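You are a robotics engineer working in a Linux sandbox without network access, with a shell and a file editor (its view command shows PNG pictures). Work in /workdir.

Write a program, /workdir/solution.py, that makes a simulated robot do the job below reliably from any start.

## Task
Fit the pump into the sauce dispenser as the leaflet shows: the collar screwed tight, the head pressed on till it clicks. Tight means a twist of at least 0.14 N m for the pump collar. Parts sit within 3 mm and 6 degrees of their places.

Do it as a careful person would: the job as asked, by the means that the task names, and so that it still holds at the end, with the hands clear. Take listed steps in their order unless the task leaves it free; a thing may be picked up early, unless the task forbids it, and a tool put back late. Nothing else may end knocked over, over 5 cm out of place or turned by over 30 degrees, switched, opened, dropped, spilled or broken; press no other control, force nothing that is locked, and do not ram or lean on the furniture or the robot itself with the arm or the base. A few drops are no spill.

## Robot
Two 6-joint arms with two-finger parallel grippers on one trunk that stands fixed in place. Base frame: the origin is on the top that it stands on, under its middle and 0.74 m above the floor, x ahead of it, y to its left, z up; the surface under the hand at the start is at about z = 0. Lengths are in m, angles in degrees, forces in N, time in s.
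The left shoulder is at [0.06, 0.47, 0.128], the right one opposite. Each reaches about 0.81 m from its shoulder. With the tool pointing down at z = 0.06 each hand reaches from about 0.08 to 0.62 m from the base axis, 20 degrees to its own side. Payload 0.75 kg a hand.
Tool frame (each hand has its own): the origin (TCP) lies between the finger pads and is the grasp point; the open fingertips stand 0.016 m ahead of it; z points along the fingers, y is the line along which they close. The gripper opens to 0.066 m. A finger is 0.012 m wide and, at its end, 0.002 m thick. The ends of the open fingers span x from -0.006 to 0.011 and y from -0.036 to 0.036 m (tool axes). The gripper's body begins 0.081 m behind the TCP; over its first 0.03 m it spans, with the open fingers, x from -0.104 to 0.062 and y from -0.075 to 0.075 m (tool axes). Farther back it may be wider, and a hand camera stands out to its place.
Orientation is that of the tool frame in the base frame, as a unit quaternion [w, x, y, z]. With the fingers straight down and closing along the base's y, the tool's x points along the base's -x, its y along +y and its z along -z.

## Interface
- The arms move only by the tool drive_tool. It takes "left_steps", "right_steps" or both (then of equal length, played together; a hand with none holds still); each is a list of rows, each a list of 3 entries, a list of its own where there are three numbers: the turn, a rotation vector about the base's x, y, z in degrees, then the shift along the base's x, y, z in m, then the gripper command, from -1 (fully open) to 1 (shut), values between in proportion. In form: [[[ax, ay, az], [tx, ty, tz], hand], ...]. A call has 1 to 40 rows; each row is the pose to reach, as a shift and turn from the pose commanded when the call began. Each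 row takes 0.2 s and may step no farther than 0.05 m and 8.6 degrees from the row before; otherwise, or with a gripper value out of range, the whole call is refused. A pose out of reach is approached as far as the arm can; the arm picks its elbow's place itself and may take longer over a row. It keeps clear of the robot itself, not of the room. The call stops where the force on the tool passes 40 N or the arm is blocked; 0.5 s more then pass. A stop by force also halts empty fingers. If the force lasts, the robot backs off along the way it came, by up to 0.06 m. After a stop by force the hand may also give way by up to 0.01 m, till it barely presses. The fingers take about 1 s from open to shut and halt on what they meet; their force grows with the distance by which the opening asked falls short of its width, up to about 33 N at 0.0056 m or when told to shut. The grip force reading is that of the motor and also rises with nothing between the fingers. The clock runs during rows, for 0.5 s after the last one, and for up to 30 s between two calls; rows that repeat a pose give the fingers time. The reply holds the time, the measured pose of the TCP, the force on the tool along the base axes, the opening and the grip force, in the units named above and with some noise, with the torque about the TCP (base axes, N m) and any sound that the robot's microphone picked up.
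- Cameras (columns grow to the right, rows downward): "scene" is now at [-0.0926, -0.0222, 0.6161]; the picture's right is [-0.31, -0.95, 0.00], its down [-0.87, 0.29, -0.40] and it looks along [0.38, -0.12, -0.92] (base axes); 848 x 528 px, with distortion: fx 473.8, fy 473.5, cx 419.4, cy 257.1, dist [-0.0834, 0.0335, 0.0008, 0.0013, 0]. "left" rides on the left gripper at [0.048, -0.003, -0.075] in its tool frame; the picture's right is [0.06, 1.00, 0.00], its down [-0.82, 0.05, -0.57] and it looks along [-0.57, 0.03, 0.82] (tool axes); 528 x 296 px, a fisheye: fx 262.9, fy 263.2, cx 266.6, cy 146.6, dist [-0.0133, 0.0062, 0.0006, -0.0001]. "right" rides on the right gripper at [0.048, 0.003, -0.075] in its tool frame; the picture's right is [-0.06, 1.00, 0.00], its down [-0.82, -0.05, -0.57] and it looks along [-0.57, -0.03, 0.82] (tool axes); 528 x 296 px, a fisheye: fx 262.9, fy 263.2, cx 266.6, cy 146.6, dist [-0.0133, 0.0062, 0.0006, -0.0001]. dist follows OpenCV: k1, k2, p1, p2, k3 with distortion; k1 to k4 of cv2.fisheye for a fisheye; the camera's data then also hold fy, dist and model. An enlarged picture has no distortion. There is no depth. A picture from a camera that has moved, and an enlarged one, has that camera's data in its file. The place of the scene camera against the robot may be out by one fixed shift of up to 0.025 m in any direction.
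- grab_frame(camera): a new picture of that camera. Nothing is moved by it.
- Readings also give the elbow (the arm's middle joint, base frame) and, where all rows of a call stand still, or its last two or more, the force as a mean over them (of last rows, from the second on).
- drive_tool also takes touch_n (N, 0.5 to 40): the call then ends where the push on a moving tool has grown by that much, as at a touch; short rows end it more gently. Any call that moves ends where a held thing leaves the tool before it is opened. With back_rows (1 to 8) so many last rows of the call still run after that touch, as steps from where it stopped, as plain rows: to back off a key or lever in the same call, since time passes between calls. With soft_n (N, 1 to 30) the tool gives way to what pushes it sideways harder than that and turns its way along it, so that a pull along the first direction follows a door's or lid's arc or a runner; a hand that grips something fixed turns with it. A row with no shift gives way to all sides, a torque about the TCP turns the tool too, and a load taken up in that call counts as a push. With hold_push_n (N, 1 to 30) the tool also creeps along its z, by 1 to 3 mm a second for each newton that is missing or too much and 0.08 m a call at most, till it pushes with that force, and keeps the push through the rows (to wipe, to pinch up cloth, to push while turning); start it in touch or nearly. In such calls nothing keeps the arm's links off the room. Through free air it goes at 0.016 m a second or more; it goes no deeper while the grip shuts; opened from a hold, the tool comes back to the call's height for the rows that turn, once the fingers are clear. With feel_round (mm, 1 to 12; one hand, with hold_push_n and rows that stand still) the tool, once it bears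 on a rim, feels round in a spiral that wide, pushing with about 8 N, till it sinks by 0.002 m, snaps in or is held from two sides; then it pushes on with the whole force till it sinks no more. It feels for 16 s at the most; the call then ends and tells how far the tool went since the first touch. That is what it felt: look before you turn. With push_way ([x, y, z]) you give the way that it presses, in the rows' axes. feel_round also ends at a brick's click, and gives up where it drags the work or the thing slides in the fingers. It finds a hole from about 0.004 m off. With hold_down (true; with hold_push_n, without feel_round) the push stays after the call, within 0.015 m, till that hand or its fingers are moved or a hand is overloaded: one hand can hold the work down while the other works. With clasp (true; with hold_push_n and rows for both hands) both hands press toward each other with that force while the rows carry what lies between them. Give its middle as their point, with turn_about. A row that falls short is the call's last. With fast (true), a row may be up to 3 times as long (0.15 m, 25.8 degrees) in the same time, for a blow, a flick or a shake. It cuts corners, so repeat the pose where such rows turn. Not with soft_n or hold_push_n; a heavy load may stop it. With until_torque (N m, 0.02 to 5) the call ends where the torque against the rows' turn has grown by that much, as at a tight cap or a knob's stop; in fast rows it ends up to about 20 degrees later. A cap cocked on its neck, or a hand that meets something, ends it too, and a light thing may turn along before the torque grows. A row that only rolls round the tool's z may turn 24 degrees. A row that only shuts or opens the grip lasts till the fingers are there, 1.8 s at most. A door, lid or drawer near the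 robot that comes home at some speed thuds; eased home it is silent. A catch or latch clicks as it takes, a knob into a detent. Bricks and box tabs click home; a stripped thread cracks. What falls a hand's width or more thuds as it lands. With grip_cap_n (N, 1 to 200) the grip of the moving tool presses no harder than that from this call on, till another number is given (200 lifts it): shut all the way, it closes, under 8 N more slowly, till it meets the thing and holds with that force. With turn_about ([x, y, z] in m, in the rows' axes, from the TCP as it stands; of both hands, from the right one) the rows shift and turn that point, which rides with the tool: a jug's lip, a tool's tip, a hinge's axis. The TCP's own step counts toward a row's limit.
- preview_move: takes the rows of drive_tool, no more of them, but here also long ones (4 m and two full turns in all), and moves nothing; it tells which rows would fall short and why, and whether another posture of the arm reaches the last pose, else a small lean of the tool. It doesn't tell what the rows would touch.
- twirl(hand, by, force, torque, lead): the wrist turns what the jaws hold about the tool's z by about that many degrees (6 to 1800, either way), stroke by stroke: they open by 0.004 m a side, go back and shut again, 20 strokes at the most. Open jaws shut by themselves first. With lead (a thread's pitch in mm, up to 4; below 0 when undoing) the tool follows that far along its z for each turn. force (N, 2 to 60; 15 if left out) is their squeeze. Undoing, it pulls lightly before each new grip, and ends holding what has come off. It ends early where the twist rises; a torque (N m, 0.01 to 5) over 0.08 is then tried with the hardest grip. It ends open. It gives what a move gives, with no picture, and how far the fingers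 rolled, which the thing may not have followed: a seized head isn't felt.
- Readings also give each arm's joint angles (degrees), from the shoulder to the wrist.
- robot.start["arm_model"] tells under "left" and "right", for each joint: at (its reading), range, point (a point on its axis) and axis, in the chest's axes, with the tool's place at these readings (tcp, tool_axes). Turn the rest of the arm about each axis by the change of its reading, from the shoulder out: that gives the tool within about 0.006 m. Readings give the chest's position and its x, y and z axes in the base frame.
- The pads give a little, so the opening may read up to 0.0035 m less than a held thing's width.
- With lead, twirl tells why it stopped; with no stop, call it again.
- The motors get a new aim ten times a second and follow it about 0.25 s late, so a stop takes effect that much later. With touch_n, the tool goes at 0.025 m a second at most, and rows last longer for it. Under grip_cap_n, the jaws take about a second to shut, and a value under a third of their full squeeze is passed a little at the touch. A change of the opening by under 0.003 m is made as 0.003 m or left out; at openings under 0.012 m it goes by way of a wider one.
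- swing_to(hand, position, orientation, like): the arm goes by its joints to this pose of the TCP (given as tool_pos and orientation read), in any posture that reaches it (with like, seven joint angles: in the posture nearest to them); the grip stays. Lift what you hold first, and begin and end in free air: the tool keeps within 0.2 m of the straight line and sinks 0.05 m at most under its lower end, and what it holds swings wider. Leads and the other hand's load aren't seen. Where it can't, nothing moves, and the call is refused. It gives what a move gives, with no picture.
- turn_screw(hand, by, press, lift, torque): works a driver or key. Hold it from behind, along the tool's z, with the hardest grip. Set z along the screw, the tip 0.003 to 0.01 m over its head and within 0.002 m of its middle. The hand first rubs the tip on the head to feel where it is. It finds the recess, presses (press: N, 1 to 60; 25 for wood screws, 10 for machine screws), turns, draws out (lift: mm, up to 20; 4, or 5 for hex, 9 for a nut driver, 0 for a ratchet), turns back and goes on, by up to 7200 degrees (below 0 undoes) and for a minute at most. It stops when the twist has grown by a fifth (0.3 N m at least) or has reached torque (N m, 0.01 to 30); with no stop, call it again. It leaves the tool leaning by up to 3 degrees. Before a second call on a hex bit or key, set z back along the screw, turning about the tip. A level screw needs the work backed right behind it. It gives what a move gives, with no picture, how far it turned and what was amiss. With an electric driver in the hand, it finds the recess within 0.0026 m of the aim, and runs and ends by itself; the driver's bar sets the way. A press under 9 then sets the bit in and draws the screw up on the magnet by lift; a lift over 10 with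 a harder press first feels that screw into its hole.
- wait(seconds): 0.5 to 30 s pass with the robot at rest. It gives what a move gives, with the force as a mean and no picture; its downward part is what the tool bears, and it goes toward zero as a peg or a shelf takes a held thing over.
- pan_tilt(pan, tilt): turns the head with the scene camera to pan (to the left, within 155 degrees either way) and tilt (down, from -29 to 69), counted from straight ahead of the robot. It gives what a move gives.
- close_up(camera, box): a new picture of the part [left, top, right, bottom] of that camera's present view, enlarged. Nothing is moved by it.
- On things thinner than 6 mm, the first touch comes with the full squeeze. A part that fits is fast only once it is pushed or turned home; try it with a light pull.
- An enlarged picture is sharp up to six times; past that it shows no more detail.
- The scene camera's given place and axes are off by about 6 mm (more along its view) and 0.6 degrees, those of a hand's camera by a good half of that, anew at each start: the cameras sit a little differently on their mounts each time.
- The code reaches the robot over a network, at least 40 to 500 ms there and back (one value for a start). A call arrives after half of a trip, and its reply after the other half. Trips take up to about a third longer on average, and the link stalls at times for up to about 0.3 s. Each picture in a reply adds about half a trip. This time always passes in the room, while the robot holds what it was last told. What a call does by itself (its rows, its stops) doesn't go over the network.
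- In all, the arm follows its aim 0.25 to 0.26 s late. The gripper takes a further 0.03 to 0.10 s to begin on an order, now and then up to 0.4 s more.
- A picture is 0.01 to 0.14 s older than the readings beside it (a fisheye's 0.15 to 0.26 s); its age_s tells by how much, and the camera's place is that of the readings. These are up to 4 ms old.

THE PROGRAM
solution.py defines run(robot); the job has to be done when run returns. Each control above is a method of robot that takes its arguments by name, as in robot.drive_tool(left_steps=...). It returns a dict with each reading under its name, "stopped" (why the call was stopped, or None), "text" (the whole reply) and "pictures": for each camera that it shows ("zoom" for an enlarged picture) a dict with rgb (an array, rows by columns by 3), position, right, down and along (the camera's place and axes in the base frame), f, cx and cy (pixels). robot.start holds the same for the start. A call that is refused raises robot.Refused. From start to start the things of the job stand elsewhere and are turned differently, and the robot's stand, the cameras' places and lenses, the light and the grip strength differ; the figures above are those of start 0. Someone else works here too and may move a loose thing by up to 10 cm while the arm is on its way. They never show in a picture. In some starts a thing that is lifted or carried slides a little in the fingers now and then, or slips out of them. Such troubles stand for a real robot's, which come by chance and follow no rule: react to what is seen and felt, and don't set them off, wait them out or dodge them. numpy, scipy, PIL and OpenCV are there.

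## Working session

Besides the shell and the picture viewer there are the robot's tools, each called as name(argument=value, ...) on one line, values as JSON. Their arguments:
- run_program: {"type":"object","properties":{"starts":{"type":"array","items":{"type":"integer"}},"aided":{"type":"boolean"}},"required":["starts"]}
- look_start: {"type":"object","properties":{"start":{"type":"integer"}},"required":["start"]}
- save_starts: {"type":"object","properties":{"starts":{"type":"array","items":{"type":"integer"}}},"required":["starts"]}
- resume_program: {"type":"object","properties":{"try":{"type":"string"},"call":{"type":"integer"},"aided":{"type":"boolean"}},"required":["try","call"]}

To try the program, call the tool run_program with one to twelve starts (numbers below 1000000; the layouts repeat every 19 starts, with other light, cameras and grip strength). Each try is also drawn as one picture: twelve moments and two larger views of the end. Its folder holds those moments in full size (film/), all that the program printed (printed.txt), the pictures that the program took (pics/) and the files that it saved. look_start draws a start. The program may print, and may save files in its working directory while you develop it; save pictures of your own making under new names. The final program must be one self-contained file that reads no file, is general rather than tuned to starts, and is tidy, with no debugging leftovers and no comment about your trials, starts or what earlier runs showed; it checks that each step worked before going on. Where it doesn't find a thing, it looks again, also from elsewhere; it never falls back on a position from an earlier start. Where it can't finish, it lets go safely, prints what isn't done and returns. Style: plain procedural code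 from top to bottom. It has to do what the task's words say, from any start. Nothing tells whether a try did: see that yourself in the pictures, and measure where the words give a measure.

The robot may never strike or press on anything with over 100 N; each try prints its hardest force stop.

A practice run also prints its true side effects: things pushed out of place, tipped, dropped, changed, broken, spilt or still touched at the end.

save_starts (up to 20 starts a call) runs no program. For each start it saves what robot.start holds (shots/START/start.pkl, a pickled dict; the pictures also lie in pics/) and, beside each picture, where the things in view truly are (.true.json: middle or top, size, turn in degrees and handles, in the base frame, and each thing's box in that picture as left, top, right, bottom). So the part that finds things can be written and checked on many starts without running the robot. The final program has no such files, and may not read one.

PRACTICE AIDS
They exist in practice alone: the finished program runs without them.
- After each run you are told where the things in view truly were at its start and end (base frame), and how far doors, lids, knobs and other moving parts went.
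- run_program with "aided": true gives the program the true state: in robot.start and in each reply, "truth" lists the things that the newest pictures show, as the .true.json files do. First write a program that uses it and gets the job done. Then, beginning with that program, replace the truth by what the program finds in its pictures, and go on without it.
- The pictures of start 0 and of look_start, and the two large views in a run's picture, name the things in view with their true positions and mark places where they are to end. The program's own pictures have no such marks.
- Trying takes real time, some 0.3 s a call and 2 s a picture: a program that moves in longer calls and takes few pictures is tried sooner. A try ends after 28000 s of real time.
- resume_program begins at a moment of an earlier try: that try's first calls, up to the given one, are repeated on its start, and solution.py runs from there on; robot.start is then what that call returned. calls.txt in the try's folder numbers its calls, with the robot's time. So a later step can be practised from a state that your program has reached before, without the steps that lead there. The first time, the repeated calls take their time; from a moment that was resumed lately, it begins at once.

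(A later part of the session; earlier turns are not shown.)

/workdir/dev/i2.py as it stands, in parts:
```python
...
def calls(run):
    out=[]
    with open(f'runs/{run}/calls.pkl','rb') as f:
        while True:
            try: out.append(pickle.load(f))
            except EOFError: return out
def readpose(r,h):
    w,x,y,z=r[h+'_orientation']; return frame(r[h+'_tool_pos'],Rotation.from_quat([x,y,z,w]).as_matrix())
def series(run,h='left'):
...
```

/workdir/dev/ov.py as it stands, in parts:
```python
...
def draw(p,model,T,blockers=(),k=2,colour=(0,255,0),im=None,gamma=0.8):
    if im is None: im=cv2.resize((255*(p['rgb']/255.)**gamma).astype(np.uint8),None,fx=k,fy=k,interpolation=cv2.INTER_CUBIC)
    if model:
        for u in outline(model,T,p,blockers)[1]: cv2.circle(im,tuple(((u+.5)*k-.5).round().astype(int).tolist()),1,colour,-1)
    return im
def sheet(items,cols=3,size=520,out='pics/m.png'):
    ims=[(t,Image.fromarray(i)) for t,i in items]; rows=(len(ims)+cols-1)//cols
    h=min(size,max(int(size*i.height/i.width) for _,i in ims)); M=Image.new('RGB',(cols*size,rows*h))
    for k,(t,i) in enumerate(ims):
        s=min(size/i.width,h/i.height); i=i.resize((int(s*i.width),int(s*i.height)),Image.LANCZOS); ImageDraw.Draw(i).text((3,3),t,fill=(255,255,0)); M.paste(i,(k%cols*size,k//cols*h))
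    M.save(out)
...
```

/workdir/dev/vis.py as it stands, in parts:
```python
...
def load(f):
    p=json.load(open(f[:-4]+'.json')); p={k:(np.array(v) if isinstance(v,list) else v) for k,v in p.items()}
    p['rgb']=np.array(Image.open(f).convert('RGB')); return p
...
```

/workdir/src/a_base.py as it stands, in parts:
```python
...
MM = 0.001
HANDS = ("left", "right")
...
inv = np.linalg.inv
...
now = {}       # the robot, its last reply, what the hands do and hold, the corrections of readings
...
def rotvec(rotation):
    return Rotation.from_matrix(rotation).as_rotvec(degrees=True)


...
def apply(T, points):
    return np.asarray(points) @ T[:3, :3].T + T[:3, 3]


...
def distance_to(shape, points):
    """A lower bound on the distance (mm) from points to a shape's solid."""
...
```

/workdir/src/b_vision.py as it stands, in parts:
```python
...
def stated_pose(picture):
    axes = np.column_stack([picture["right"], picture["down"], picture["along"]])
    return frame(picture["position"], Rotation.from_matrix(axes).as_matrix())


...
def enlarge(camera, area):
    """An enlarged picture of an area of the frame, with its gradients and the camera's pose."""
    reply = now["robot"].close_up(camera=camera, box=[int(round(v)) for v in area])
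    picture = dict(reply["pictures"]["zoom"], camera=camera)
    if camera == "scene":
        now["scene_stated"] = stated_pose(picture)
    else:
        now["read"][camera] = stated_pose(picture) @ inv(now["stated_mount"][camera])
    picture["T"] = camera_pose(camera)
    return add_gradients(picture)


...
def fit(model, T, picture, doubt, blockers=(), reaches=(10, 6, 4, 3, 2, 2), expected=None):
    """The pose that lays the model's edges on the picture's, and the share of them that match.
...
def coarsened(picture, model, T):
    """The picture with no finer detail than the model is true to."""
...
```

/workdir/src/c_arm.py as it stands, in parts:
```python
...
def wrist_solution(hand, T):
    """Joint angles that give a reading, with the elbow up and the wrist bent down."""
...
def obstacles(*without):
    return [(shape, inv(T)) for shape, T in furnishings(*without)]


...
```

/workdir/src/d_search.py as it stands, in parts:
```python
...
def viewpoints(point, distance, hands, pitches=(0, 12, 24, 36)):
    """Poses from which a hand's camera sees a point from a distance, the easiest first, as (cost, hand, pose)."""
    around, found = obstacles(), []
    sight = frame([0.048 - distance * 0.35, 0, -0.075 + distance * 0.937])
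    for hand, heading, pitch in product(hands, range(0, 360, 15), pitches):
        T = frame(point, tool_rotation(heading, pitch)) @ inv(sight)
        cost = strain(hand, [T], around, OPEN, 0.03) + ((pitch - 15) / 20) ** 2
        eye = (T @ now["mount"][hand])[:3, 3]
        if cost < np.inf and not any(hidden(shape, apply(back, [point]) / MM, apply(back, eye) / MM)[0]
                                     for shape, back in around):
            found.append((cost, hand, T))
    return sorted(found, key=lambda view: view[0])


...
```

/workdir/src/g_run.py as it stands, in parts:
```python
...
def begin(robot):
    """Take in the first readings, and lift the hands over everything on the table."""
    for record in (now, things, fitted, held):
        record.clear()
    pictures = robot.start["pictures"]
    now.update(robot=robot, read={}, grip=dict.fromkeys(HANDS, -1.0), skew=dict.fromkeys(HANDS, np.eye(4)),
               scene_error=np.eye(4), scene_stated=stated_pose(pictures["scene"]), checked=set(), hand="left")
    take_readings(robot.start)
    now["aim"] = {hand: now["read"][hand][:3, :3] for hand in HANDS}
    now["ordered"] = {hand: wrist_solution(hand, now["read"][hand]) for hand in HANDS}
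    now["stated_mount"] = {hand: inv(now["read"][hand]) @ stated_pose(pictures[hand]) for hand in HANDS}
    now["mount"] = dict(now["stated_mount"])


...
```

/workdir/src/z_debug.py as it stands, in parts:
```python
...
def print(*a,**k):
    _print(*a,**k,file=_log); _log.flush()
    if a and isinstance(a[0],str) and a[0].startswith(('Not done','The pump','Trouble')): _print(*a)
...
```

```bash
cd /workdir; cat > dev/lg.sh <<'E'
#!/bin/bash
# lg.sh run from-pattern nlines [m]
f=/workdir/runs/$1/log.txt; n=$(grep -n -m1 -F "$2" $f | cut -d: -f1)
tail -n +${n:-1} $f | { if [ "$4" = m ]; then cat; else grep -v "m#"; fi; } | sed "s/np.float64//g; s/'//g; s/  */ /g; s/, /,/g" | cut -c1-${W:-250} | head -${3:-60}
E
chmod +x dev/lg.sh; dev/lg.sh 027_start2 "fit_part" 70; dev/lg.sh 027_start2 "take ['collar" 36 m
```

```text
> fit_part [barrel] call 7 t=9 real=15
 < survey [] {leaflet: [417.8,276.3,0.0,-98],dispenser: [155.4,-59.8,0.0,-128],block: [241.2,186.9,0.0,-92],collar: [337.2,-135.1,0.0,0],head: [91.9,-244.0,0.0,73],barrel: [27.3,113.8,0.0,0],plunger: [239.0,127.5,26.0,-92],spring: [241.9,187.2,26.0,-
> take [barrel] call 16 t=9 real=43
 < plans [barrel] [((2.5),left,25,[-97.0,-10.0,128.0,5.0,38.0,-10.0])]
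> check_hand [left] call 16 t=9 real=43
 < see_dispenser [left,0.03] skew [5.3,0.2,-3.7] [1.6 0.5 2.4] p [135.6,1.3,269.4] F [-2.2,13.1,-5.3] tw -0.033 w 66.0/0 q6 6
 < close_in [barrel,left] err [1.8,0.8,0.7] [ 0.1 0.3 -0.2] p [25.9,117.6,116.4] F [1.4,3.4,0.4] tw 0.046 w 30.6/33 q6 17
> set_in [barrel] call 32 t=39 real=77
 < see_dispenser [left,0.025] rel [-26.6,-29.4,137.7] tilt [-0.6 -0.5] yaw 136.1 skew [4.0,0.2,-4.3] [1.1 0.3 1.6] p [148.0,-17.0,254.7] F [-2.0,11.0,-5.3] tw -0.023 w 30.6/33 q6 0 TRUTH [[0.15,-0.02,0.195],112.0,1,[0.138,0.251]]
 < see_dispenser [left,0.005] rel [-1.5,-0.9,129.8] tilt [0.1 0.6] yaw 135.1 skew [3.1,1.0,-4.3] [1.5 0.5 1.7] p [156.1,-56.9,246.7] F [-1.5,12.3,-6.8] tw -0.034 w 30.6/33 q6 -1 TRUTH [[0.157,-0.058,0.186],111.0,0,[0.13,0.242]]
 < see_dispenser [left,0.005] rel [-0.4,-0.1,127.4] tilt [-0. 0.2] yaw 135.1 skew [2.9,1.1,-4.4] [1.5 0.5 1.6] p [155.6,-57.6,244.2] F [1.5,-11.8,-0.1] tw 0.008 w 30.6/33 q6 -1 TRUTH [[0.157,-0.059,0.184],111.0,0,[0.127,0.24]]
 < see_dispenser [left,0.005] rel [0.7,0.1,84.7] tilt [-0.5 -0.1] yaw 135.4 skew [2.7,1.5,-5.0] [1.4 0.2 1.5] p [155.2,-57.5,201.5] F [-1.5,5.6,0.1] tw -0.112 w 30.6/34 q6 -1 TRUTH [[0.156,-0.06,0.14],112.0,1,[0.084,0.197]]
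> sink [62,135] call 50 t=58 real=121
 < bear_down [left,0.005] p [155.3,-57.7,196.7] F [0.8,-1.0,3.6] tw 0.024 w 30.6/33 q6 -1 lean [ 3. -25.1]
 < bear_down [left,0.005] p [155.3,-58.0,189.5] F [-0.2,7.7,-1.2] tw 0.008 w 30.6/32 q6 -1 lean [ 3. -24.8]
 < bear_down [left,0.005] p [155.6,-58.0,185.3] F [1.9,-12.0,2.5] tw 0.034 w 30.6/34 q6 -0 lean [ 3.2 -25. ]
 < bear_down [left,0.005] p [154.8,-58.2,179.1] F [-0.1,1.1,3.2] tw -0.023 w 30.6/32 q6 -1 lean [ 2.8 -24.8]
 < lower [left] err [-0.3,-0.3,0.3] p [154.8,-58.2,179.1] F [-0.1,1.1,3.2] tw -0.023 w 30.6/32 q6 -1
 < see_dispenser [left,0.005] rel [1.4,-0.5,61.7] tilt [-0.4 0.2] yaw 135.0 skew [2.4,0.8,-5.0] [1.4 0.2 1.4] p [154.7,-58.0,178.8] F [-0.1,1.1,3.2] tw -0.024 w 30.6/32 q6 -1 TRUTH [[0.156,-0.06,0.118],111.0,0,[0.061,0.174]]
> sink [30,135] call 55 t=65 real=135
 < bear_down [left,0.005] p [154.3,-58.8,173.0] F [0.2,0.3,3.2] tw 0.032 w 30.6/33 q6 -1 lean [ 3.3 -24.6]
 < bear_down [left,0.005] p [154.4,-58.2,167.2] F [0.2,-0.4,4.7] tw -0.011 w 30.6/33 q6 -1 lean [ 3.3 -24.7]
 < bear_down [left,0.005] p [154.3,-58.3,162.0] F [-0.6,-1.8,4.5] tw 0.121 w 30.6/33 q6 -0 lean [ 3.3 -24.8]
 < bear_down [left,0.005] p [154.3,-57.9,156.2] F [-0.5,-2.1,3.8] tw 0.020 w 30.6/32 q6 -0 lean [ 3.3 -24.8]
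 < bear_down [left,0.005] p [154.1,-58.0,149.0] F [-1.5,2.5,1.3] tw -0.033 w 30.6/33 q6 -2 lean [ 3.3 -24.9]
 < bear_down [left,(0.0018039300013071025)] p [154.1,-58.1,147.4] F [-2.1,5.6,1.9] tw 0.044 w 30.6/33 q6 -1 lean [ 3.2 -24.5]
 < lower [left] err [-0.9,-0.5,0.2] p [154.1,-58.1,147.4] F [-2.1,5.6,1.9] tw 0.044 w 30.6/33 q6 -1
 < see_dispenser [left,0.005] rel [-1.0,-1.0,29.7] tilt [0.5 0.3] yaw 135.0 skew [2.5,1.1,-3.7] [1.2 0.4 1.4] p [154.9,-58.1,146.2] F [-2.1,5.6,1.9] tw 0.044 w 30.6/33 q6 -1 TRUTH [[0.157,-0.06,0.086],111.0,0,[0.03,0.142]]
> let_go [left,barrel] call 62 t=73 real=157
> inspect [barrel,True] call 65 t=78 real=165
 < see_dispenser [left,0.015] skew [2.0,1.9,-4.4] [1.7 0.8 1.6] p [156.2,-37.0,191.5] F [1.9,-13.5,1.3] tw -0.044 w 65.6/0 q6 -1
 < see_part [left,barrel] (rel [-0.3,-0.6,28.4] tilt [-0. 0.2] yaw 0.0,[[0.156,-0.06,0.084],111.0,0,[0.028,0.14]])
 < attempt [barrel] (True,)
> fit_part [spring] call 67 t=78 real=169
 < survey [] {leaflet: [417.8,276.4,0.0,-98],dispenser: [155.8,-60.0,0.0,-128],block: [241.2,186.9,0.0,-92],collar: [337.2,-135.1,0.0,0],head: [91.9,-244.0,0.0,73],plunger: [239.0,127.5,26.0,-92],spring: [241.9,187.1,26.0,-92]}
> take [spring] call 76 t=85 real=189
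 < plans [spring] [((6.0),left,25,[-52.0,-6.0,135.0,-18.0,29.0,37.0])]
> check_hand [left] call 76 t=85 real=190
 < close_in [spring,left] err [1.3,-1.0,-1.4] [-0.1 0.2 0.2] p [243.2,191.3,65.7] F [0.1,-1.9,-0.6] tw -0.064 w 18.5/33 q6 -39
> set_in [spring] call 93 t=108 real=220
 < see_dispenser [left,0.025] rel [-29.5,-30.1,153.7] tilt [ 0.5 -0.1] yaw 30.1 skew [2.9,1.4,-3.4] [1.4 0.2 1.4] p [149.7,-17.9,192.2] F [-2.0,10.7,-2.7] tw 0.017 w 18.5/33 q6 -0 TRUTH [[0.151,-0.018,0.175],-98.0,0,[0.155,0.195]]
 < see_dispenser [left,0.005] rel [-0.3,1.3,147.1] tilt [0.2 0.5] yaw 29.8 skew [1.6,2.0,-3.9] [1.6 0.8 1.6] p [157.1,-60.1,185.7] F [4.1,-15.9,2.0] tw 0.051 w 18.5/33 q6 -1 TRUTH [[0.157,-0.06,0.168],-98.0,1,[0.148,0.188]]
 < see_dispenser [left,0.005] rel [-0.1,0.1,147.1] tilt [-0.2 0.1] yaw 29.8 skew [1.8,2.1,-4.1] [1.6 0.8 1.5] p [156.0,-58.9,185.8] F [-1.7,9.8,-4.2] tw -0.037 w 18.5/33 q6 -0 TRUTH [[0.156,-0.059,0.168],-98.0,1,[0.148,0.188]]
> sink [134,30] call 106 t=122 real=249
 < bear_down [left,0.005] p [155.4,-58.8,181.1] F [-1.9,7.2,0.2] tw 0.006 w 18.5/33 q6 -0 lean [ 3.3 -24.6]
 < bear_down [left,0.005] p [155.5,-59.0,177.6] F [1.1,-1.4,3.5] tw 0.024 w 18.5/32 q6 0 lean [ 3.3 -24.8]
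 < bear_down [left,(0.004930095829215997)] p [155.6,-59.1,172.0] F [0.3,-1.2,4.1] tw 0.030 w 18.5/33 q6 -0 lean [ 3.4 -24.9]
 < lower [left] err [-0.1,0.0,-0.7] p [155.6,-59.1,172.0] F [0.3,-1.2,4.1] tw 0.030 w 18.5/33 q6 -0
 < see_dispenser [left,0.005] rel [-0.3,-0.0,132.7] tilt [-0.3 -0.2] yaw 30.1 skew [1.7,2.1,-3.8] [1.6 0.7 1.5] p [155.7,-58.6,171.3] F [0.3,-1.2,4.1] tw 0.030 w 18.5/33 q6 -0 TRUTH [[0.156,-0.059,0.154],-98.0,2,[0.133,0.174]]
> sink [123,30] call 110 t=126 real=258
 < bear_down [left,0.005] p [154.5,-58.9,162.9] F [0.3,1.7,1.8] tw -0.005 w 18.5/33 q6 -0 lean [ 3.6 -24.6]
 < lower [left] err [-1.1,0.2,1.2] p [154.5,-58.9,162.9] F [0.3,1.7,1.8] tw -0.005 w 18.5/33 q6 -0
 < see_dispenser [left,0.005] rel [-0.4,-1.5,124.1] tilt [ 0.6 -0.2] yaw 29.8 skew [1.8,1.6,-3.8] [1.5 0.8 1.4] p [154.5,-58.5,162.5] F [0.3,1.7,1.8] tw -0.005 w 18.5/33 q6 -0 TRUTH [[0.155,-0.058,0.145],-98.0,1,[0.125,0.165]]
> let_go [left,spring] call 112 t=128 real=264
> inspect [spring,False] call 115 t=134 real=270
 < see_dispenser [left,0.03] skew [3.3,1.1,-4.7] [1.8 0.8 2.2] p [156.5,-35.2,224.7] F [-3.0,14.6,-5.8] tw 0.013 w 66.0/0 q6 -9
 < see_part [left,spring] (rel [-0.2,0.1,73.9] tilt [-0.3 0.1] yaw -0.0,[[0.157,-0.06,0.096],-91.0,0,[0.076,0.116]])
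 < attempt [spring] (True,)
> fit_part [plunger] call 118 t=135 real=276
 < survey [] {leaflet: [417.8,276.4,0.0,-98],dispenser: [155.6,-60.1,0.0,-128],block: [241.2,186.9,0.0,-92],collar: [337.2,-135.2,0.0,0],head: [91.9,-244.0,0.0,73],plunger: [239.0,127.5,26.0,-92]}
> take [plunger] call 126 t=141 real=293
 < plans [plunger] [((3.3),right,25,[73.0,42.0,60.0,-0.0,54.0,1.0])]
> check_hand [right] call 126 t=141 real=294
 < see_dispenser [right,0.03] skew [1.7,7.9,-1.9] [-4.4 -1.2 -0.9] p [133.9,-117.7,272.3] F [0.8,0.5,5.2] tw 0.012 w 66.0/0 q6 2
 < close_in [plunger,right] err [0.7,0.3,-0.4] [-0. 0.1 0. ] p [232.2,129.5,71.3] F [0.6,0.9,3.8] tw -0.041 w 11.6/33 q6 6
> set_in [plunger] call 159 t=182 real=354
 < see_dispenser [right,0.025] rel [37.1,25.0,176.7] tilt [1. 0.5] yaw 42.8 skew [1.5,5.5,-2.6] [-3.4 -1.6 1.1] p [152.1,-107.7,223.9] F [3.3,9.6,3.1] tw -0.047 w 11.6/33 q6 -4 TRUTH [[0.153,-0.105,0.206],-82.0,1,[0.177,0.236]]
 < see_dispenser [right,0.005] rel [0.6,2.3,146.8] tilt [0.2 0.1] yaw 44.8 skew [0.8,4.2,-3.0] [-3.2 -1.5 1.2] p [156.7,-64.2,194.0] F [-0.8,1.3,2.9] tw 0.004 w 11.6/33 q6 -6 TRUTH [[0.158,-0.062,0.176],-80.0,0,[0.147,0.205]]
 < see_dispenser [right,0.005] rel [1.5,0.8,146.4] tilt [0.1 0.5] yaw 45.2 skew [1.1,4.1,-3.1] [-3.3 -1.5 1.2] p [155.2,-64.0,193.5] F [2.7,11.7,1.1] tw 0.034 w 11.6/32 q6 -6 TRUTH [[0.156,-0.061,0.176],-80.0,0,[0.146,0.205]]
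 < see_dispenser [right,0.005] rel [0.5,0.3,146.3] tilt [0.1 0.2] yaw 44.9 skew [1.0,4.1,-3.2] [-3.3 -1.5 1.2] p [155.2,-62.6,193.4] F [-2.6,-9.1,-4.4] tw -0.017 w 11.6/33 q6 -6 TRUTH [[0.156,-0.06,0.175],-80.0,0,[0.146,0.205]]
> take [collar] call 199 t=224 real=455
 < plans [collar] [((1.6),right,25,[45.0,15.0,116.0,19.0,31.0,-45.0])]
> check_hand [right] call 199 t=224 real=456
 m#86 right coll q 0.59 d [-2.6,2.7,0.1] rot [1.0,-0.2,-0.0] t=232 (0.6s)
 m#87 right coll q 0.45 d [-1.8,1.2,0.6] rot [0.2,0.2,0.1] t=234 (0.6s)
 m#88 right coll q 0.52 d [-0.2,-0.4,0.5] rot [-0.7,0.1,0.0] t=241 (0.4s)
 < close_in [collar,right] err [2.4,1.4,0.0] [-0.3 1. -0.2] p [334.2,-131.8,31.0] F [-1.6,-2.3,1.2] tw -0.042 w 51.4/32 q6 -46
 m#89 right coll q 0.37 d [2.4,2.5,-1.1] rot [-2.7,0.6,0.0] t=244 (0.3s)
> set_in [collar] call 214 t=244 real=486
 m#90 right coll q 0.42 d [0.0,0.2,-0.2] rot [-0.3,0.0,-0.0] t=247 (0.2s)
 m#91 right disp+barr+plun q 0.63 d [-0.0,-0.7,0.1] rot [0.1,0.1,-0.0] t=247 (0.9s)
 < see_dispenser [right,0.025] rel [36.0,22.1,198.4] tilt [ 0.2 -0.8] yaw 135.1 skew [-1.6,6.3,-2.8] [-2.9 -0.7 1. ] p [149.8,-105.4,229.3] F [1.6,9.1,3.5] tw 0.038 w 51.4/33 q6 -7 TRUTH [[0.152,-0.104,0.218],135.0,3,[0.197,0.238]]
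 m#92 right coll q 0.37 d [-0.2,0.6,0.6] rot [3.7,-0.1,-0.0] t=253 (0.3s)
 m#93 right disp+barr+plun q 0.50 d [-1.9,-1.0,0.4] rot [-0.3,0.1,0.6] t=253 (0.5s)
 < see_dispenser [right,0.005] rel [0.6,1.5,182.8] tilt [3.3 2.3] yaw 134.4 skew [-1.5,5.0,-2.4] [-2.6 -1. 1.5] p [155.7,-65.7,213.1] F [2.0,9.8,-0.2] tw -0.051 w 51.3/33 q6 -6 TRUTH [[0.158,-0.064,0.202],135.0,3,[0.181,0.223]]
 m#94 right coll q 0.36 d [0.0,-0.0,0.1] rot [0.2,-0.1,-0.0] t=258 (0.3s)
 m#95 right disp+barr+plun q 0.52 d [1.9,-0.4,0.6] rot [-0.2,-0.1,-0.3] t=258 (0.5s)
 < see_dispenser [right,0.005] rel [3.1,-0.1,182.5] tilt [0.3 0.3] yaw 135.4 skew [-0.6,6.3,-2.1] [-2.8 -1.2 1.3] p [153.1,-64.7,212.9] F [-2.1,-5.0,-4.3] tw 0.045 w 51.3/32 q6 -7 TRUTH [[0.156,-0.064,0.202],136.0,1,[0.183,0.221]]
 m#96 right coll q 0.37 d [-0.0,0.0,-0.0] rot [0.0,0.1,0.0] t=262 (0.3s)
 m#97 right disp+barr+plun q 0.53 d [-0.9,-0.0,-0.2] rot [-0.0,0.1,0.1] t=262 (0.5s)
 < see_dispenser [right,0.005] rel [1.7,1.1,183.9] tilt [0.2 0.3] yaw 134.9 skew [-0.7,5.7,-2.2] [-2.8 -1.3 1.3] p [154.9,-64.3,214.3] F [2.5,11.1,0.2] tw 0.062 w 51.3/32 q6 -6 TRUTH [[0.157,-0.063,0.203],136.0,1,[0.184,0.223]]
 m#98 right coll q 0.36 d [0.0,-0.0,0.0] rot [0.1,0.0,0.0] t=263 (0.3s)
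 m#99 right disp+barr+plun q 0.52 d [0.3,-0.2,0.0] rot [-0.0,-0.0,-0.0] t=263 (0.5s)
 < see_dispenser [right,0.005] rel [2.0,0.4,182.2] tilt [-0. -0.1] yaw 134.9 skew [-0.7,5.9,-2.2] [-2.8 -1.3 1.3] p [154.0,-63.9,212.6] F [-1.5,-8.7,-6.0] tw -0.021 w 51.3/32 q6 -6 TRUTH [[0.156,-0.063,0.202],136.0,2,[0.182,0.222]]
 m#100 right coll q 0.37 d [-0.0,0.0,-0.1] rot [-0.2,0.1,-0.0] t=270 (0.3s)
 m#101 right disp+barr+plun q 0.52 d [0.3,0.1,-0.1] rot [-0.0,-0.0,-0.0] t=270 (0.5s)
 < see_dispenser [right,0.005] rel [1.4,0.9,182.6] tilt [-0.1 0. ] yaw 135.3 skew [-0.6,6.1,-2.4] [-2.8 -1.3 1.3] p [154.9,-63.8,213.1] F [-2.2,-8.6,-2.3] tw 0.001 w 51.3/33 q6 -6 TRUTH [[0.157,-0.063,0.202],136.0,1,[0.182,0.222]]
Trouble: the part cant be centred.
> back_off [] call 239 t=270 real=551
> fit_part [collar] call 240 t=272 real=556
 m#102 scene leaf q 0.65 d [3.1,1.5,-3.6] rot [0.3,1.1,-0.0] t=276 (0.2s)
 m#103 scene disp+barr+plun q 0.61 d [1.5,-0.5,-3.7] rot [0.3,0.6,-0.0] t=276 (0.8s)
 m#104 scene bloc q 0.98 d [2.5,1.2,-4.6] rot [-0.2,0.5,0.0] t=276 (0.3s)
 m#105 scene head q 0.85 d [0.4,-0.6,-1.2] rot [-0.5,0.3,0.0] t=276 (0.3s)
 < survey [] {leaflet: [417.8,276.4,0.0,-98],dispenser: [155.5,-59.3,0.0,-128],block: [241.2,186.9,0.0,-92],head: [91.9,-244.0,0.0,73]}
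> set_in [collar] call 246 t=276 real=578
```

```bash
cd /workdir; python3 -m dev.ov 3 500 027_start2 86-90 92 93 r92 r88; cat > dev/i7.py <<'E'
from dev.i2 import *
run,h,a,b=sys.argv[1],sys.argv[2],int(sys.argv[3]),int(sys.argv[4])
C={n:(k,kw) for n,k,kw,r in calls(run)}; last=None
for n,c,m,r in series(run,h):
    qc,qm=wrist_solution(h,c),wrist_solution(h,m)
    if a<=n<=b and last: print(n,len(C[n][1].get(h+'_steps',[])),'cmd',(c-last[0])[:3,3]*1e3,'got',(m-last[1])[:3,3]*1e3,'dqc',qc-last[2],'dq',qm-last[3],r['stopped'] or '')
    last=c,m,qc,qm
print(qm)
E
python3 -m dev.i7 027_start2 right 215 239
```

```text
215 11 cmd [-185.31   22.61  146.42] got [-182.6   28.8  154.9] dqc [ 29.35 -23.08  -2.   -16.97  19.65  33.58] dq [ 29.61 -23.34  -3.12 -16.97  19.52  33.88] 
217 4 cmd [  4.99  47.63 -18.43] got [  5.3  42.6 -18.8] dqc [ 0.68  9.45 -6.25  0.48 -2.95  0.96] dq [ 0.55  8.59 -5.3   0.48 -2.99  0.73] 
218 2 cmd [ 0.83 -4.89  3.21] got [0.2 0.  1.1] dqc [-0.33 -1.17  0.81  0.17 -0.08 -0.3 ] dq [-0.24 -0.17  0.06  0.57 -0.16 -0.39] 
219 2 cmd [-2.38 -2.77  0.82] got [-0.4 -2.2  1.2] dqc [ 0.32 -0.54  0.38 -0.22  0.33  0.29] dq [ 0.05 -0.46  0.29 -0.17  0.15 -0.05] 
220 2 cmd [0.04 0.25 0.81] got [-0.1 -0.3  0.4] dqc [ 0.04 -0.17  0.16 -0.12 -0.37  0.1 ] dq [ 0.06 -0.13  0.1  -0.14 -0.08  0.2 ] 
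222 2 cmd [-0.2   5.26 -4.15] got [-0.8  0.6 -0.4] dqc [ 0.46  3.64 -4.71 -0.55  5.93 -0.49] dq [ 0.44  2.27 -3.64 -0.77  5.42  0.05] 
223 2 cmd [-0.7   1.2   2.79] got [-0.8  1.   1.4] dqc [ 0.02 -0.26 -0.05  0.25 -0.38 -0.13] dq [ 0.19  0.06 -0.31 -0.13  0.16  0.06] 
224 2 cmd [ 0.92 -4.79  2.25] got [ 0.   0.2 -0.4] dqc [-0.33 -1.08  0.89  0.15 -0.19 -0.18] dq [-0.03 -0.14  0.32  0.1  -0.52 -0.14] 
225 2 cmd [ 0.98  1.89 -3.43] got [ 0.  -0.9 -0.2] dqc [-0.11  0.85 -0.51  0.11  0.36 -0.11] dq [-0.1   0.03 -0.09  0.17  0.4  -0.15] 
227 2 cmd [ 1.97  2.54 -0.09] got [2.2 1.8 1. ] dqc [ 0.02  0.83 -1.07 -0.48  0.76  0.6 ] dq [-0.14  0.57 -0.92 -0.24  0.66  0.18] 
228 2 cmd [-0.91 -3.64  4.58] got [-0.1  0.2  0. ] dqc [ 0.02 -1.32  0.88 -0.04 -0.49  0.08] dq [ 0.05 -0.11  0.19 -0.07 -0.33  0.07] 
229 2 cmd [ 0.   -1.98 -0.91] got [-0.5 -1.4  0.3] dqc [-0.14 -0.09  0.14  0.21  0.4   0.01] dq [-0.09 -0.31  0.31  0.27 -0.05  0.07] 
231 2 cmd [-1.63  5.04 -4.3 ] got [-0.7  0.4 -1.5] dqc [ 0.5   1.36 -0.93 -0.31  0.34  0.12] dq [ 0.41  0.35 -0.24 -0.74  0.39  0.56] 
233 2 cmd [2.47 1.4  0.72] got [0.4 2.  0.5] dqc [-0.37  0.34 -0.52  0.23  0.17 -0.36] dq [-0.13  0.35 -0.48  0.35  0.1  -0.25] 
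234 2 cmd [ 0.17 -3.68  4.47] got [ 0.5 -0.5 -0.1] dqc [-0.06 -1.27  0.85 -0.21 -0.5  -0.14] dq [-0.06 -0.02  0.02 -0.06  0.08 -0.13] 
235 2 cmd [-0.43 -1.44  0.01] got [ 0.1 -0.5  0.8] dqc [-0.01 -0.31  0.36  0.06 -0.11 -0.04] dq [-0.   -0.25  0.21 -0.06 -0.22  0.11] 
236 2 cmd [-0.71 -1.95 -1.03] got [-0.4 -1.9  0. ] dqc [-0.01 -0.13  0.22  0.11  0.33 -0.12] dq [-0.02 -0.37  0.43  0.03 -0.07 -0.1 ] 
237 2 cmd [ 0.8   4.81 -3.89] got [-0.1 -0.5 -0.8] dqc [ 0.03  1.28 -0.85  0.04  0.09 -0.05] dq [-0.03  0.08 -0.01  0.06  0.21 -0.06] 
238 2 cmd [-0.79  2.28  0.55] got [0.4 1.6 0. ] dqc [ 0.2   0.13 -0.13 -0.08 -0.42 -0.01] dq [-0.06  0.22 -0.2   0.14 -0.18 -0.43] 
[  0.68 -17.74  84.35  -1.99 113.05  -1.02]
```

View /workdir/pics/m.png

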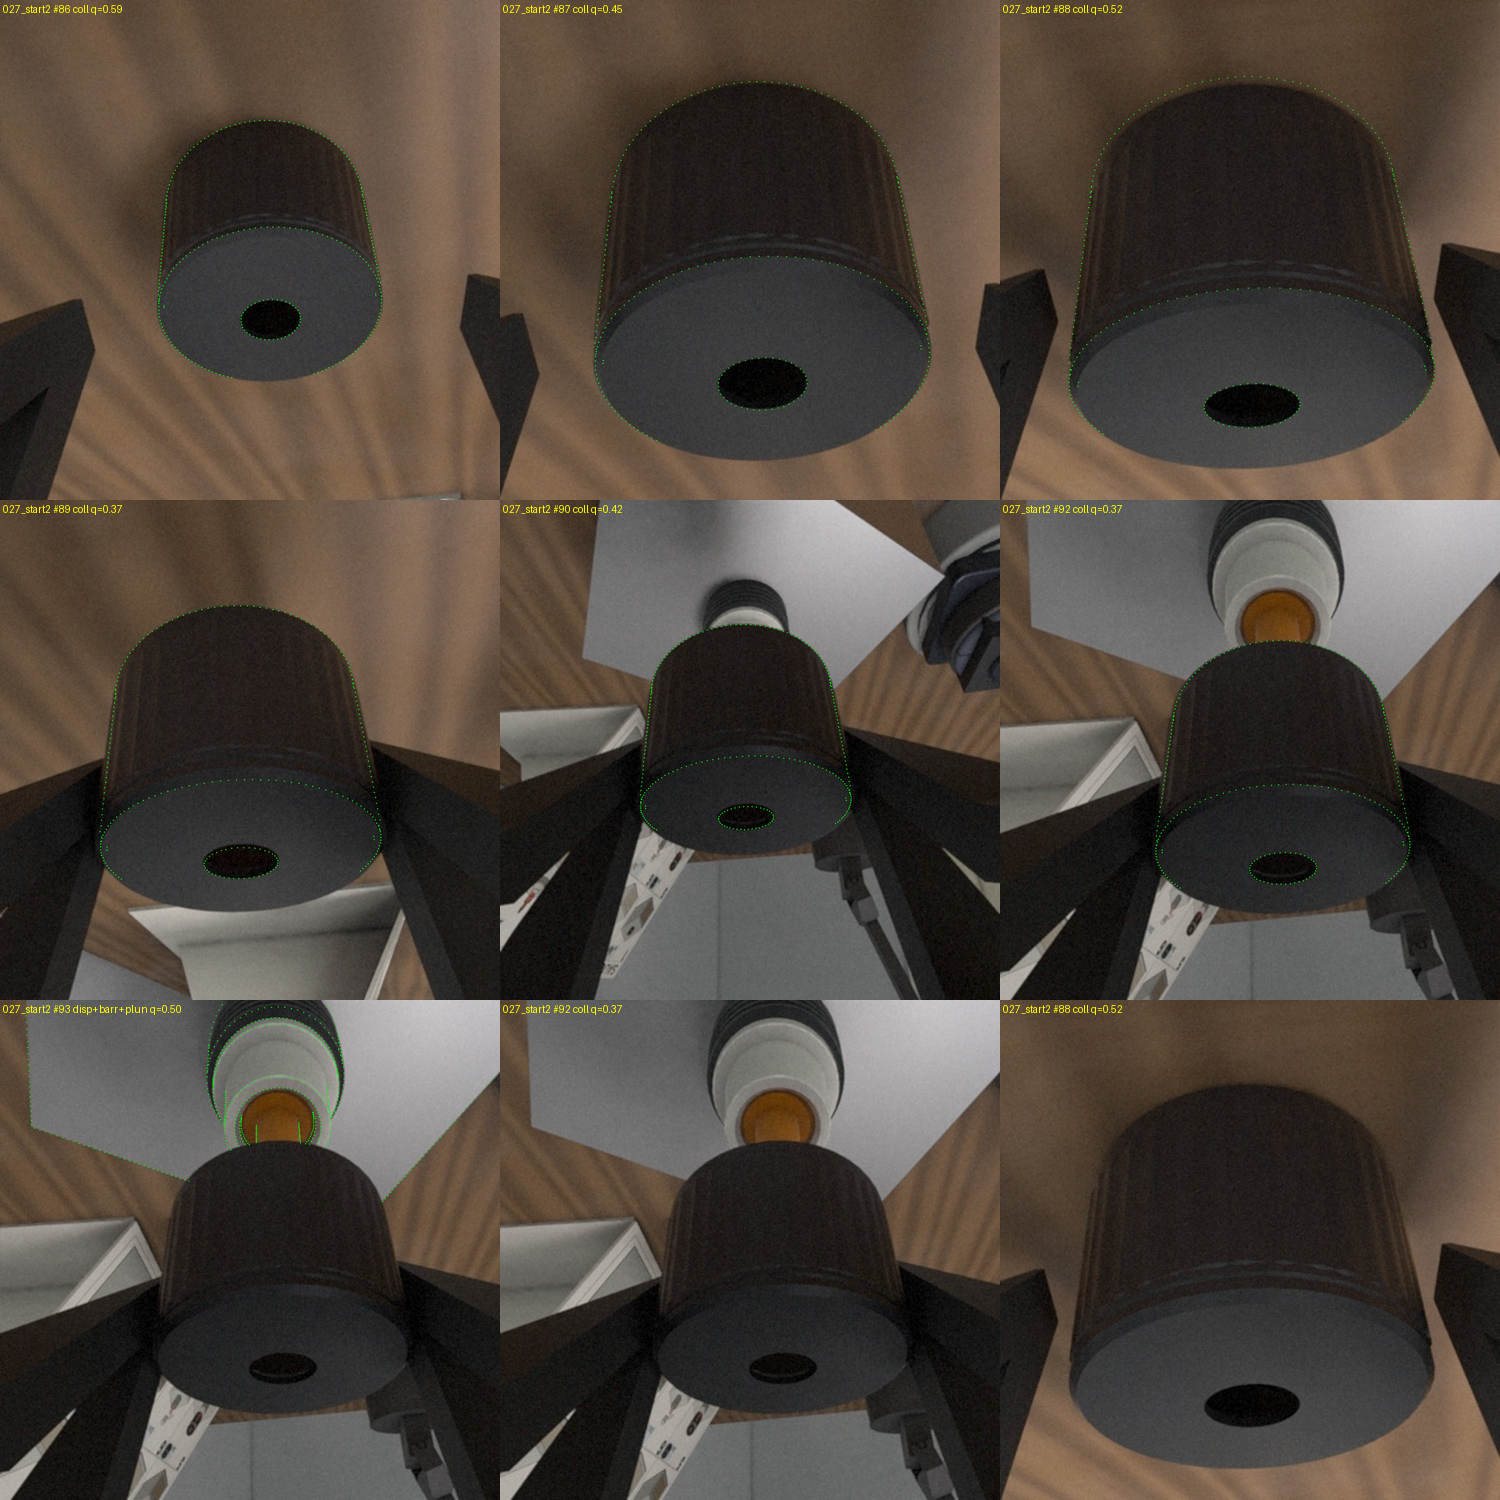

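```bash
cd /workdir; cat > dev/i8.py <<'E'
from dev.i2 import *
import glob
for run in sys.argv[1:]:
    s=int(run.split('start')[1]); d=pickle.load(open(f'shots/{s}/start.pkl','rb'))
    M0={h:inv(readpose(d,h))@stated_pose(d['pictures'][h]) for h in HANDS}
    fs=sorted(glob.glob(f'runs/{run}/pics/*_zoom.json')); i=0; last=d; out={h:[] for h in HANDS}
    for n,k,kw,r in calls(run):
        if k=='close_up':
            j=json.load(open(fs[i])); i+=1; h=kw['camera']
            if h!='scene':
                M=inv(readpose(last,h))@stated_pose(j); out[h].append(np.r_[(M-M0[h])[:3,3]*1e3,rotvec(M[:3,:3]@M0[h][:3,:3].T)])
        elif 'left_tool_pos' in r: last=r
    for h in HANDS: print(run,h,len(out[h]),'M0',M0[h][:3,3]*1e3,'mean',np.mean(out[h],0),'std',np.std(out[h],0))
    print(np.array(out['right'])[:30])
E
python3 -m dev.i8 027_start2; python3 -m dev.i8 027_start0 027_start1 027_start3 | grep start
```

```text
027_start2 left 25 M0 [ 47.48  -2.89 -74.56] mean [ 0.46  0.31  0.08 -0.   -0.03  0.  ] std [0.22 0.22 0.18 0.05 0.05 0.04]
027_start2 right 56 M0 [ 46.83   1.79 -74.05] mean [ 1.88 -0.08 -0.55 -0.03 -0.01 -0.03] std [0.34 0.19 0.17 0.06 0.04 0.05]
[[-0.1  -0.   -0.    0.01  0.    0.01]
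 [ 1.78 -0.09 -0.5   0.02 -0.04  0.  ]
 [ 1.7  -0.11 -0.37 -0.01  0.02 -0.01]
 [ 1.64  0.17 -0.41 -0.1   0.02 -0.07]
 [ 1.6   0.03 -0.47 -0.05  0.03  0.05]
 [ 1.76 -0.56 -0.2  -0.02 -0.07 -0.07]
 [ 1.42 -0.25 -0.71 -0.05 -0.   -0.02]
 [ 1.92 -0.33 -0.46 -0.05 -0.04  0.04]
 [ 1.94  0.13 -0.79  0.09 -0.03 -0.01]
 [ 2.    0.05 -0.67  0.03 -0.05 -0.02]
 [ 1.88  0.09 -0.47  0.03 -0.   -0.02]
 [ 1.76 -0.01 -0.56  0.04  0.02  0.02]
 [ 2.12 -0.23 -0.59  0.02  0.04 -0.14]
 [ 2.12  0.14 -0.65  0.02  0.06  0.04]
 [ 1.86 -0.05 -0.44 -0.01  0.03 -0.03]
 [ 1.74 -0.07 -0.71 -0.   -0.02 -0.03]
 [ 1.88 -0.43 -0.17 -0.08  0.01  0.01]
 [ 1.62 -0.1  -0.38 -0.02  0.01 -0.13]
 [ 1.68 -0.22 -0.53 -0.06 -0.07 -0.04]
 [ 1.67 -0.28 -0.51 -0.11 -0.02 -0.07]
 [ 2.15 -0.44 -0.44 -0.12 -0.    0.03]
 [ 2.25  0.07 -0.77 -0.04 -0.03 -0.02]
 [ 1.97 -0.43 -0.53 -0.07 -0.06 -0.04]
 [ 1.99  0.13 -0.69  0.05  0.04 -0.1 ]
 [ 2.14 -0.02 -0.56 -0.08 -0.04 -0.01]
 [ 2.04 -0.07 -0.46 -0.    0.01  0.02]
 [ 2.08  0.11 -0.39  0.03 -0.06 -0.  ]
 [ 1.3   0.4  -0.72  0.05  0.08  0.02]
 [ 2.38 -0.2  -0.46 -0.04  0.02 -0.03]
 [ 1.93  0.1  -0.66 -0.01  0.01 -0.08]]
027_start0 left 35 M0 [ 47.54  -2.94 -74.85] mean [ 0.13  0.16  0.36  0.02 -0.06  0.03] std [0.18 0.17 0.18 0.05 0.05 0.06]
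027_start0 right 1 M0 [ 47.59   1.59 -74.54] mean [-0.    0.   -0.    0.02 -0.02  0.03] std [0. 0. 0. 0. 0. 0.]
027_start1 left 36 M0 [ 48.14  -2.94 -74.87] mean [-0.17 -0.18  0.29 -0.01  0.04  0.02] std [0.2  0.19 0.26 0.05 0.07 0.04]
027_start1 right 1 M0 [ 49.03   2.95 -74.44] mean [ 0.01 -0.1   0.   -0.04 -0.04 -0.09] std [0. 0. 0. 0. 0. 0.]
027_start3 left 40 M0 [ 47.98  -2.84 -74.56] mean [ 0.13  0.   -0.17  0.07  0.12  0.02] std [0.19 0.19 0.19 0.06 0.06 0.04]
027_start3 right 1 M0 [ 47.74   3.45 -74.26] mean [ 0.   -0.    0.   -0.01 -0.01  0.03] std [0. 0. 0. 0. 0. 0.]
```

```bash
cd /workdir; cat > dev/ed.py <<'E'
def sub(p,old,new):
    s=open(p).read(); assert s.count(old)==1,(p,old,s.count(old)); open(p,'w').write(s.replace(old,new))
def between(p,a,b,new):
    s=open(p).read(); i=s.index(a); j=s.index(b,i) if b else len(s); open(p,'w').write(s[:i]+new+s[j:])
A,B,C,D,P,F,G,Z=['/workdir/src/'+n+'.py' for n in 'a_base b_vision c_arm d_search e_plan f_steps g_run z_debug'.split()]
E
python3 - <<'E'
from dev.ed import *
sub(B,'''    else:
        now["read"][camera] = stated_pose(picture) @ inv(now["stated_mount"][camera])
''','')
sub(G,'''    now["stated_mount"] = {hand: inv(now["read"][hand]) @ stated_pose(pictures[hand]) for hand in HANDS}
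    now["mount"] = dict(now["stated_mount"])
''','''    now["mount"] = {hand: inv(now["read"][hand]) @ stated_pose(pictures[hand]) for hand in HANDS}
''')
sub(D,'''    around, found = obstacles(), []
    sight =''','''    around, found = obstacles(), []
    screens = [(shape, back) for shape, back in around if distance_to(shape, apply(back, [point]) / MM)[0] > 15]
    sight =''')
sub(D,'''                                     for shape, back in around):''','''                                     for shape, back in screens):''')
E
cat > dev/c2.py <<'E'
from dev.ov import *
import re
ids=[('027_start2',n) for n in (86,87,88,89,90,92,100)]+[('027_start2',7),('027_start0',7),('027_start1',7),('027_start3',7)]
R=[rec(*i) for i in ids]; print([d['name'] for d,p in R])
def shape(v):
    r0,r1,rh,rl,z2,H=v
    return dict(step=1.2,rings=[(r0,0),(r1,H),(rh,H)],tubes=[(22.5,rl,0,z2),(rh,rl-0.6,z2,H-1.2),(rh,r1,H-1.2,H)])
def score(v,show=False):
    m=[(shape(v),np.eye(4))]; out=[]
    for d,p in R:
        p=coarsened(p,m,d['U']); U,q=fit(m,d['U'],p,(8,8,6,6),d['blockers'],(10,6,4,3,2,2)); out.append((q,U))
    if show: sheet([('%.2f'%q,draw(p,m,U,d['blockers'])) for (d,p),(q,U) in zip(R,out)][:9],3,500); print([(round(q,2),np.degrees(U[:2,2]).round(1).tolist()) for q,U in out])
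    return np.mean([q for q,U in out])
v=np.array([26.3,24.8,7,26.3,34,38.]); best=score(v); print(best)
for step in (0.4,0.2,0.1):
    for j in (0,1,2,3,4):
        for s in (1,-1):
            while True:
                w=v.copy(); w[j]+=s*step*(5 if j==4 else 1); sc=score(w)
                if sc>best: v,best=w,sc
                else: break
    print(v,best)
score(v,True)
E
python3 -m dev.c2
```

```text
['coll', 'coll', 'coll', 'coll', 'coll', 'coll', 'coll', 'coll', 'coll', 'coll', 'coll']
0.4758591128000375
[25.9 24.8  7.  26.3 38.  38. ] 0.7069919519751745
[25.9 24.8  7.  26.7 38.  38. ] 0.7213510771909114
[25.9 24.8  7.  26.6 38.  38. ] 0.7221777321251783
[(0.67, [0.4, -0.4]), (0.64, [0.2, -0.6]), (0.79, [-0.1, -1.2]), (0.63, [-0.0, -0.1]), (0.59, [-1.0, -2.0]), (0.52, [0.3, -4.2]), (0.61, [-0.4, 1.1]), (0.81, [0.6, 0.2]), (0.85, [-0.8, 0.8]), (0.92, [-0.5, 0.9]), (0.92, [-0.8, 0.6])]
```

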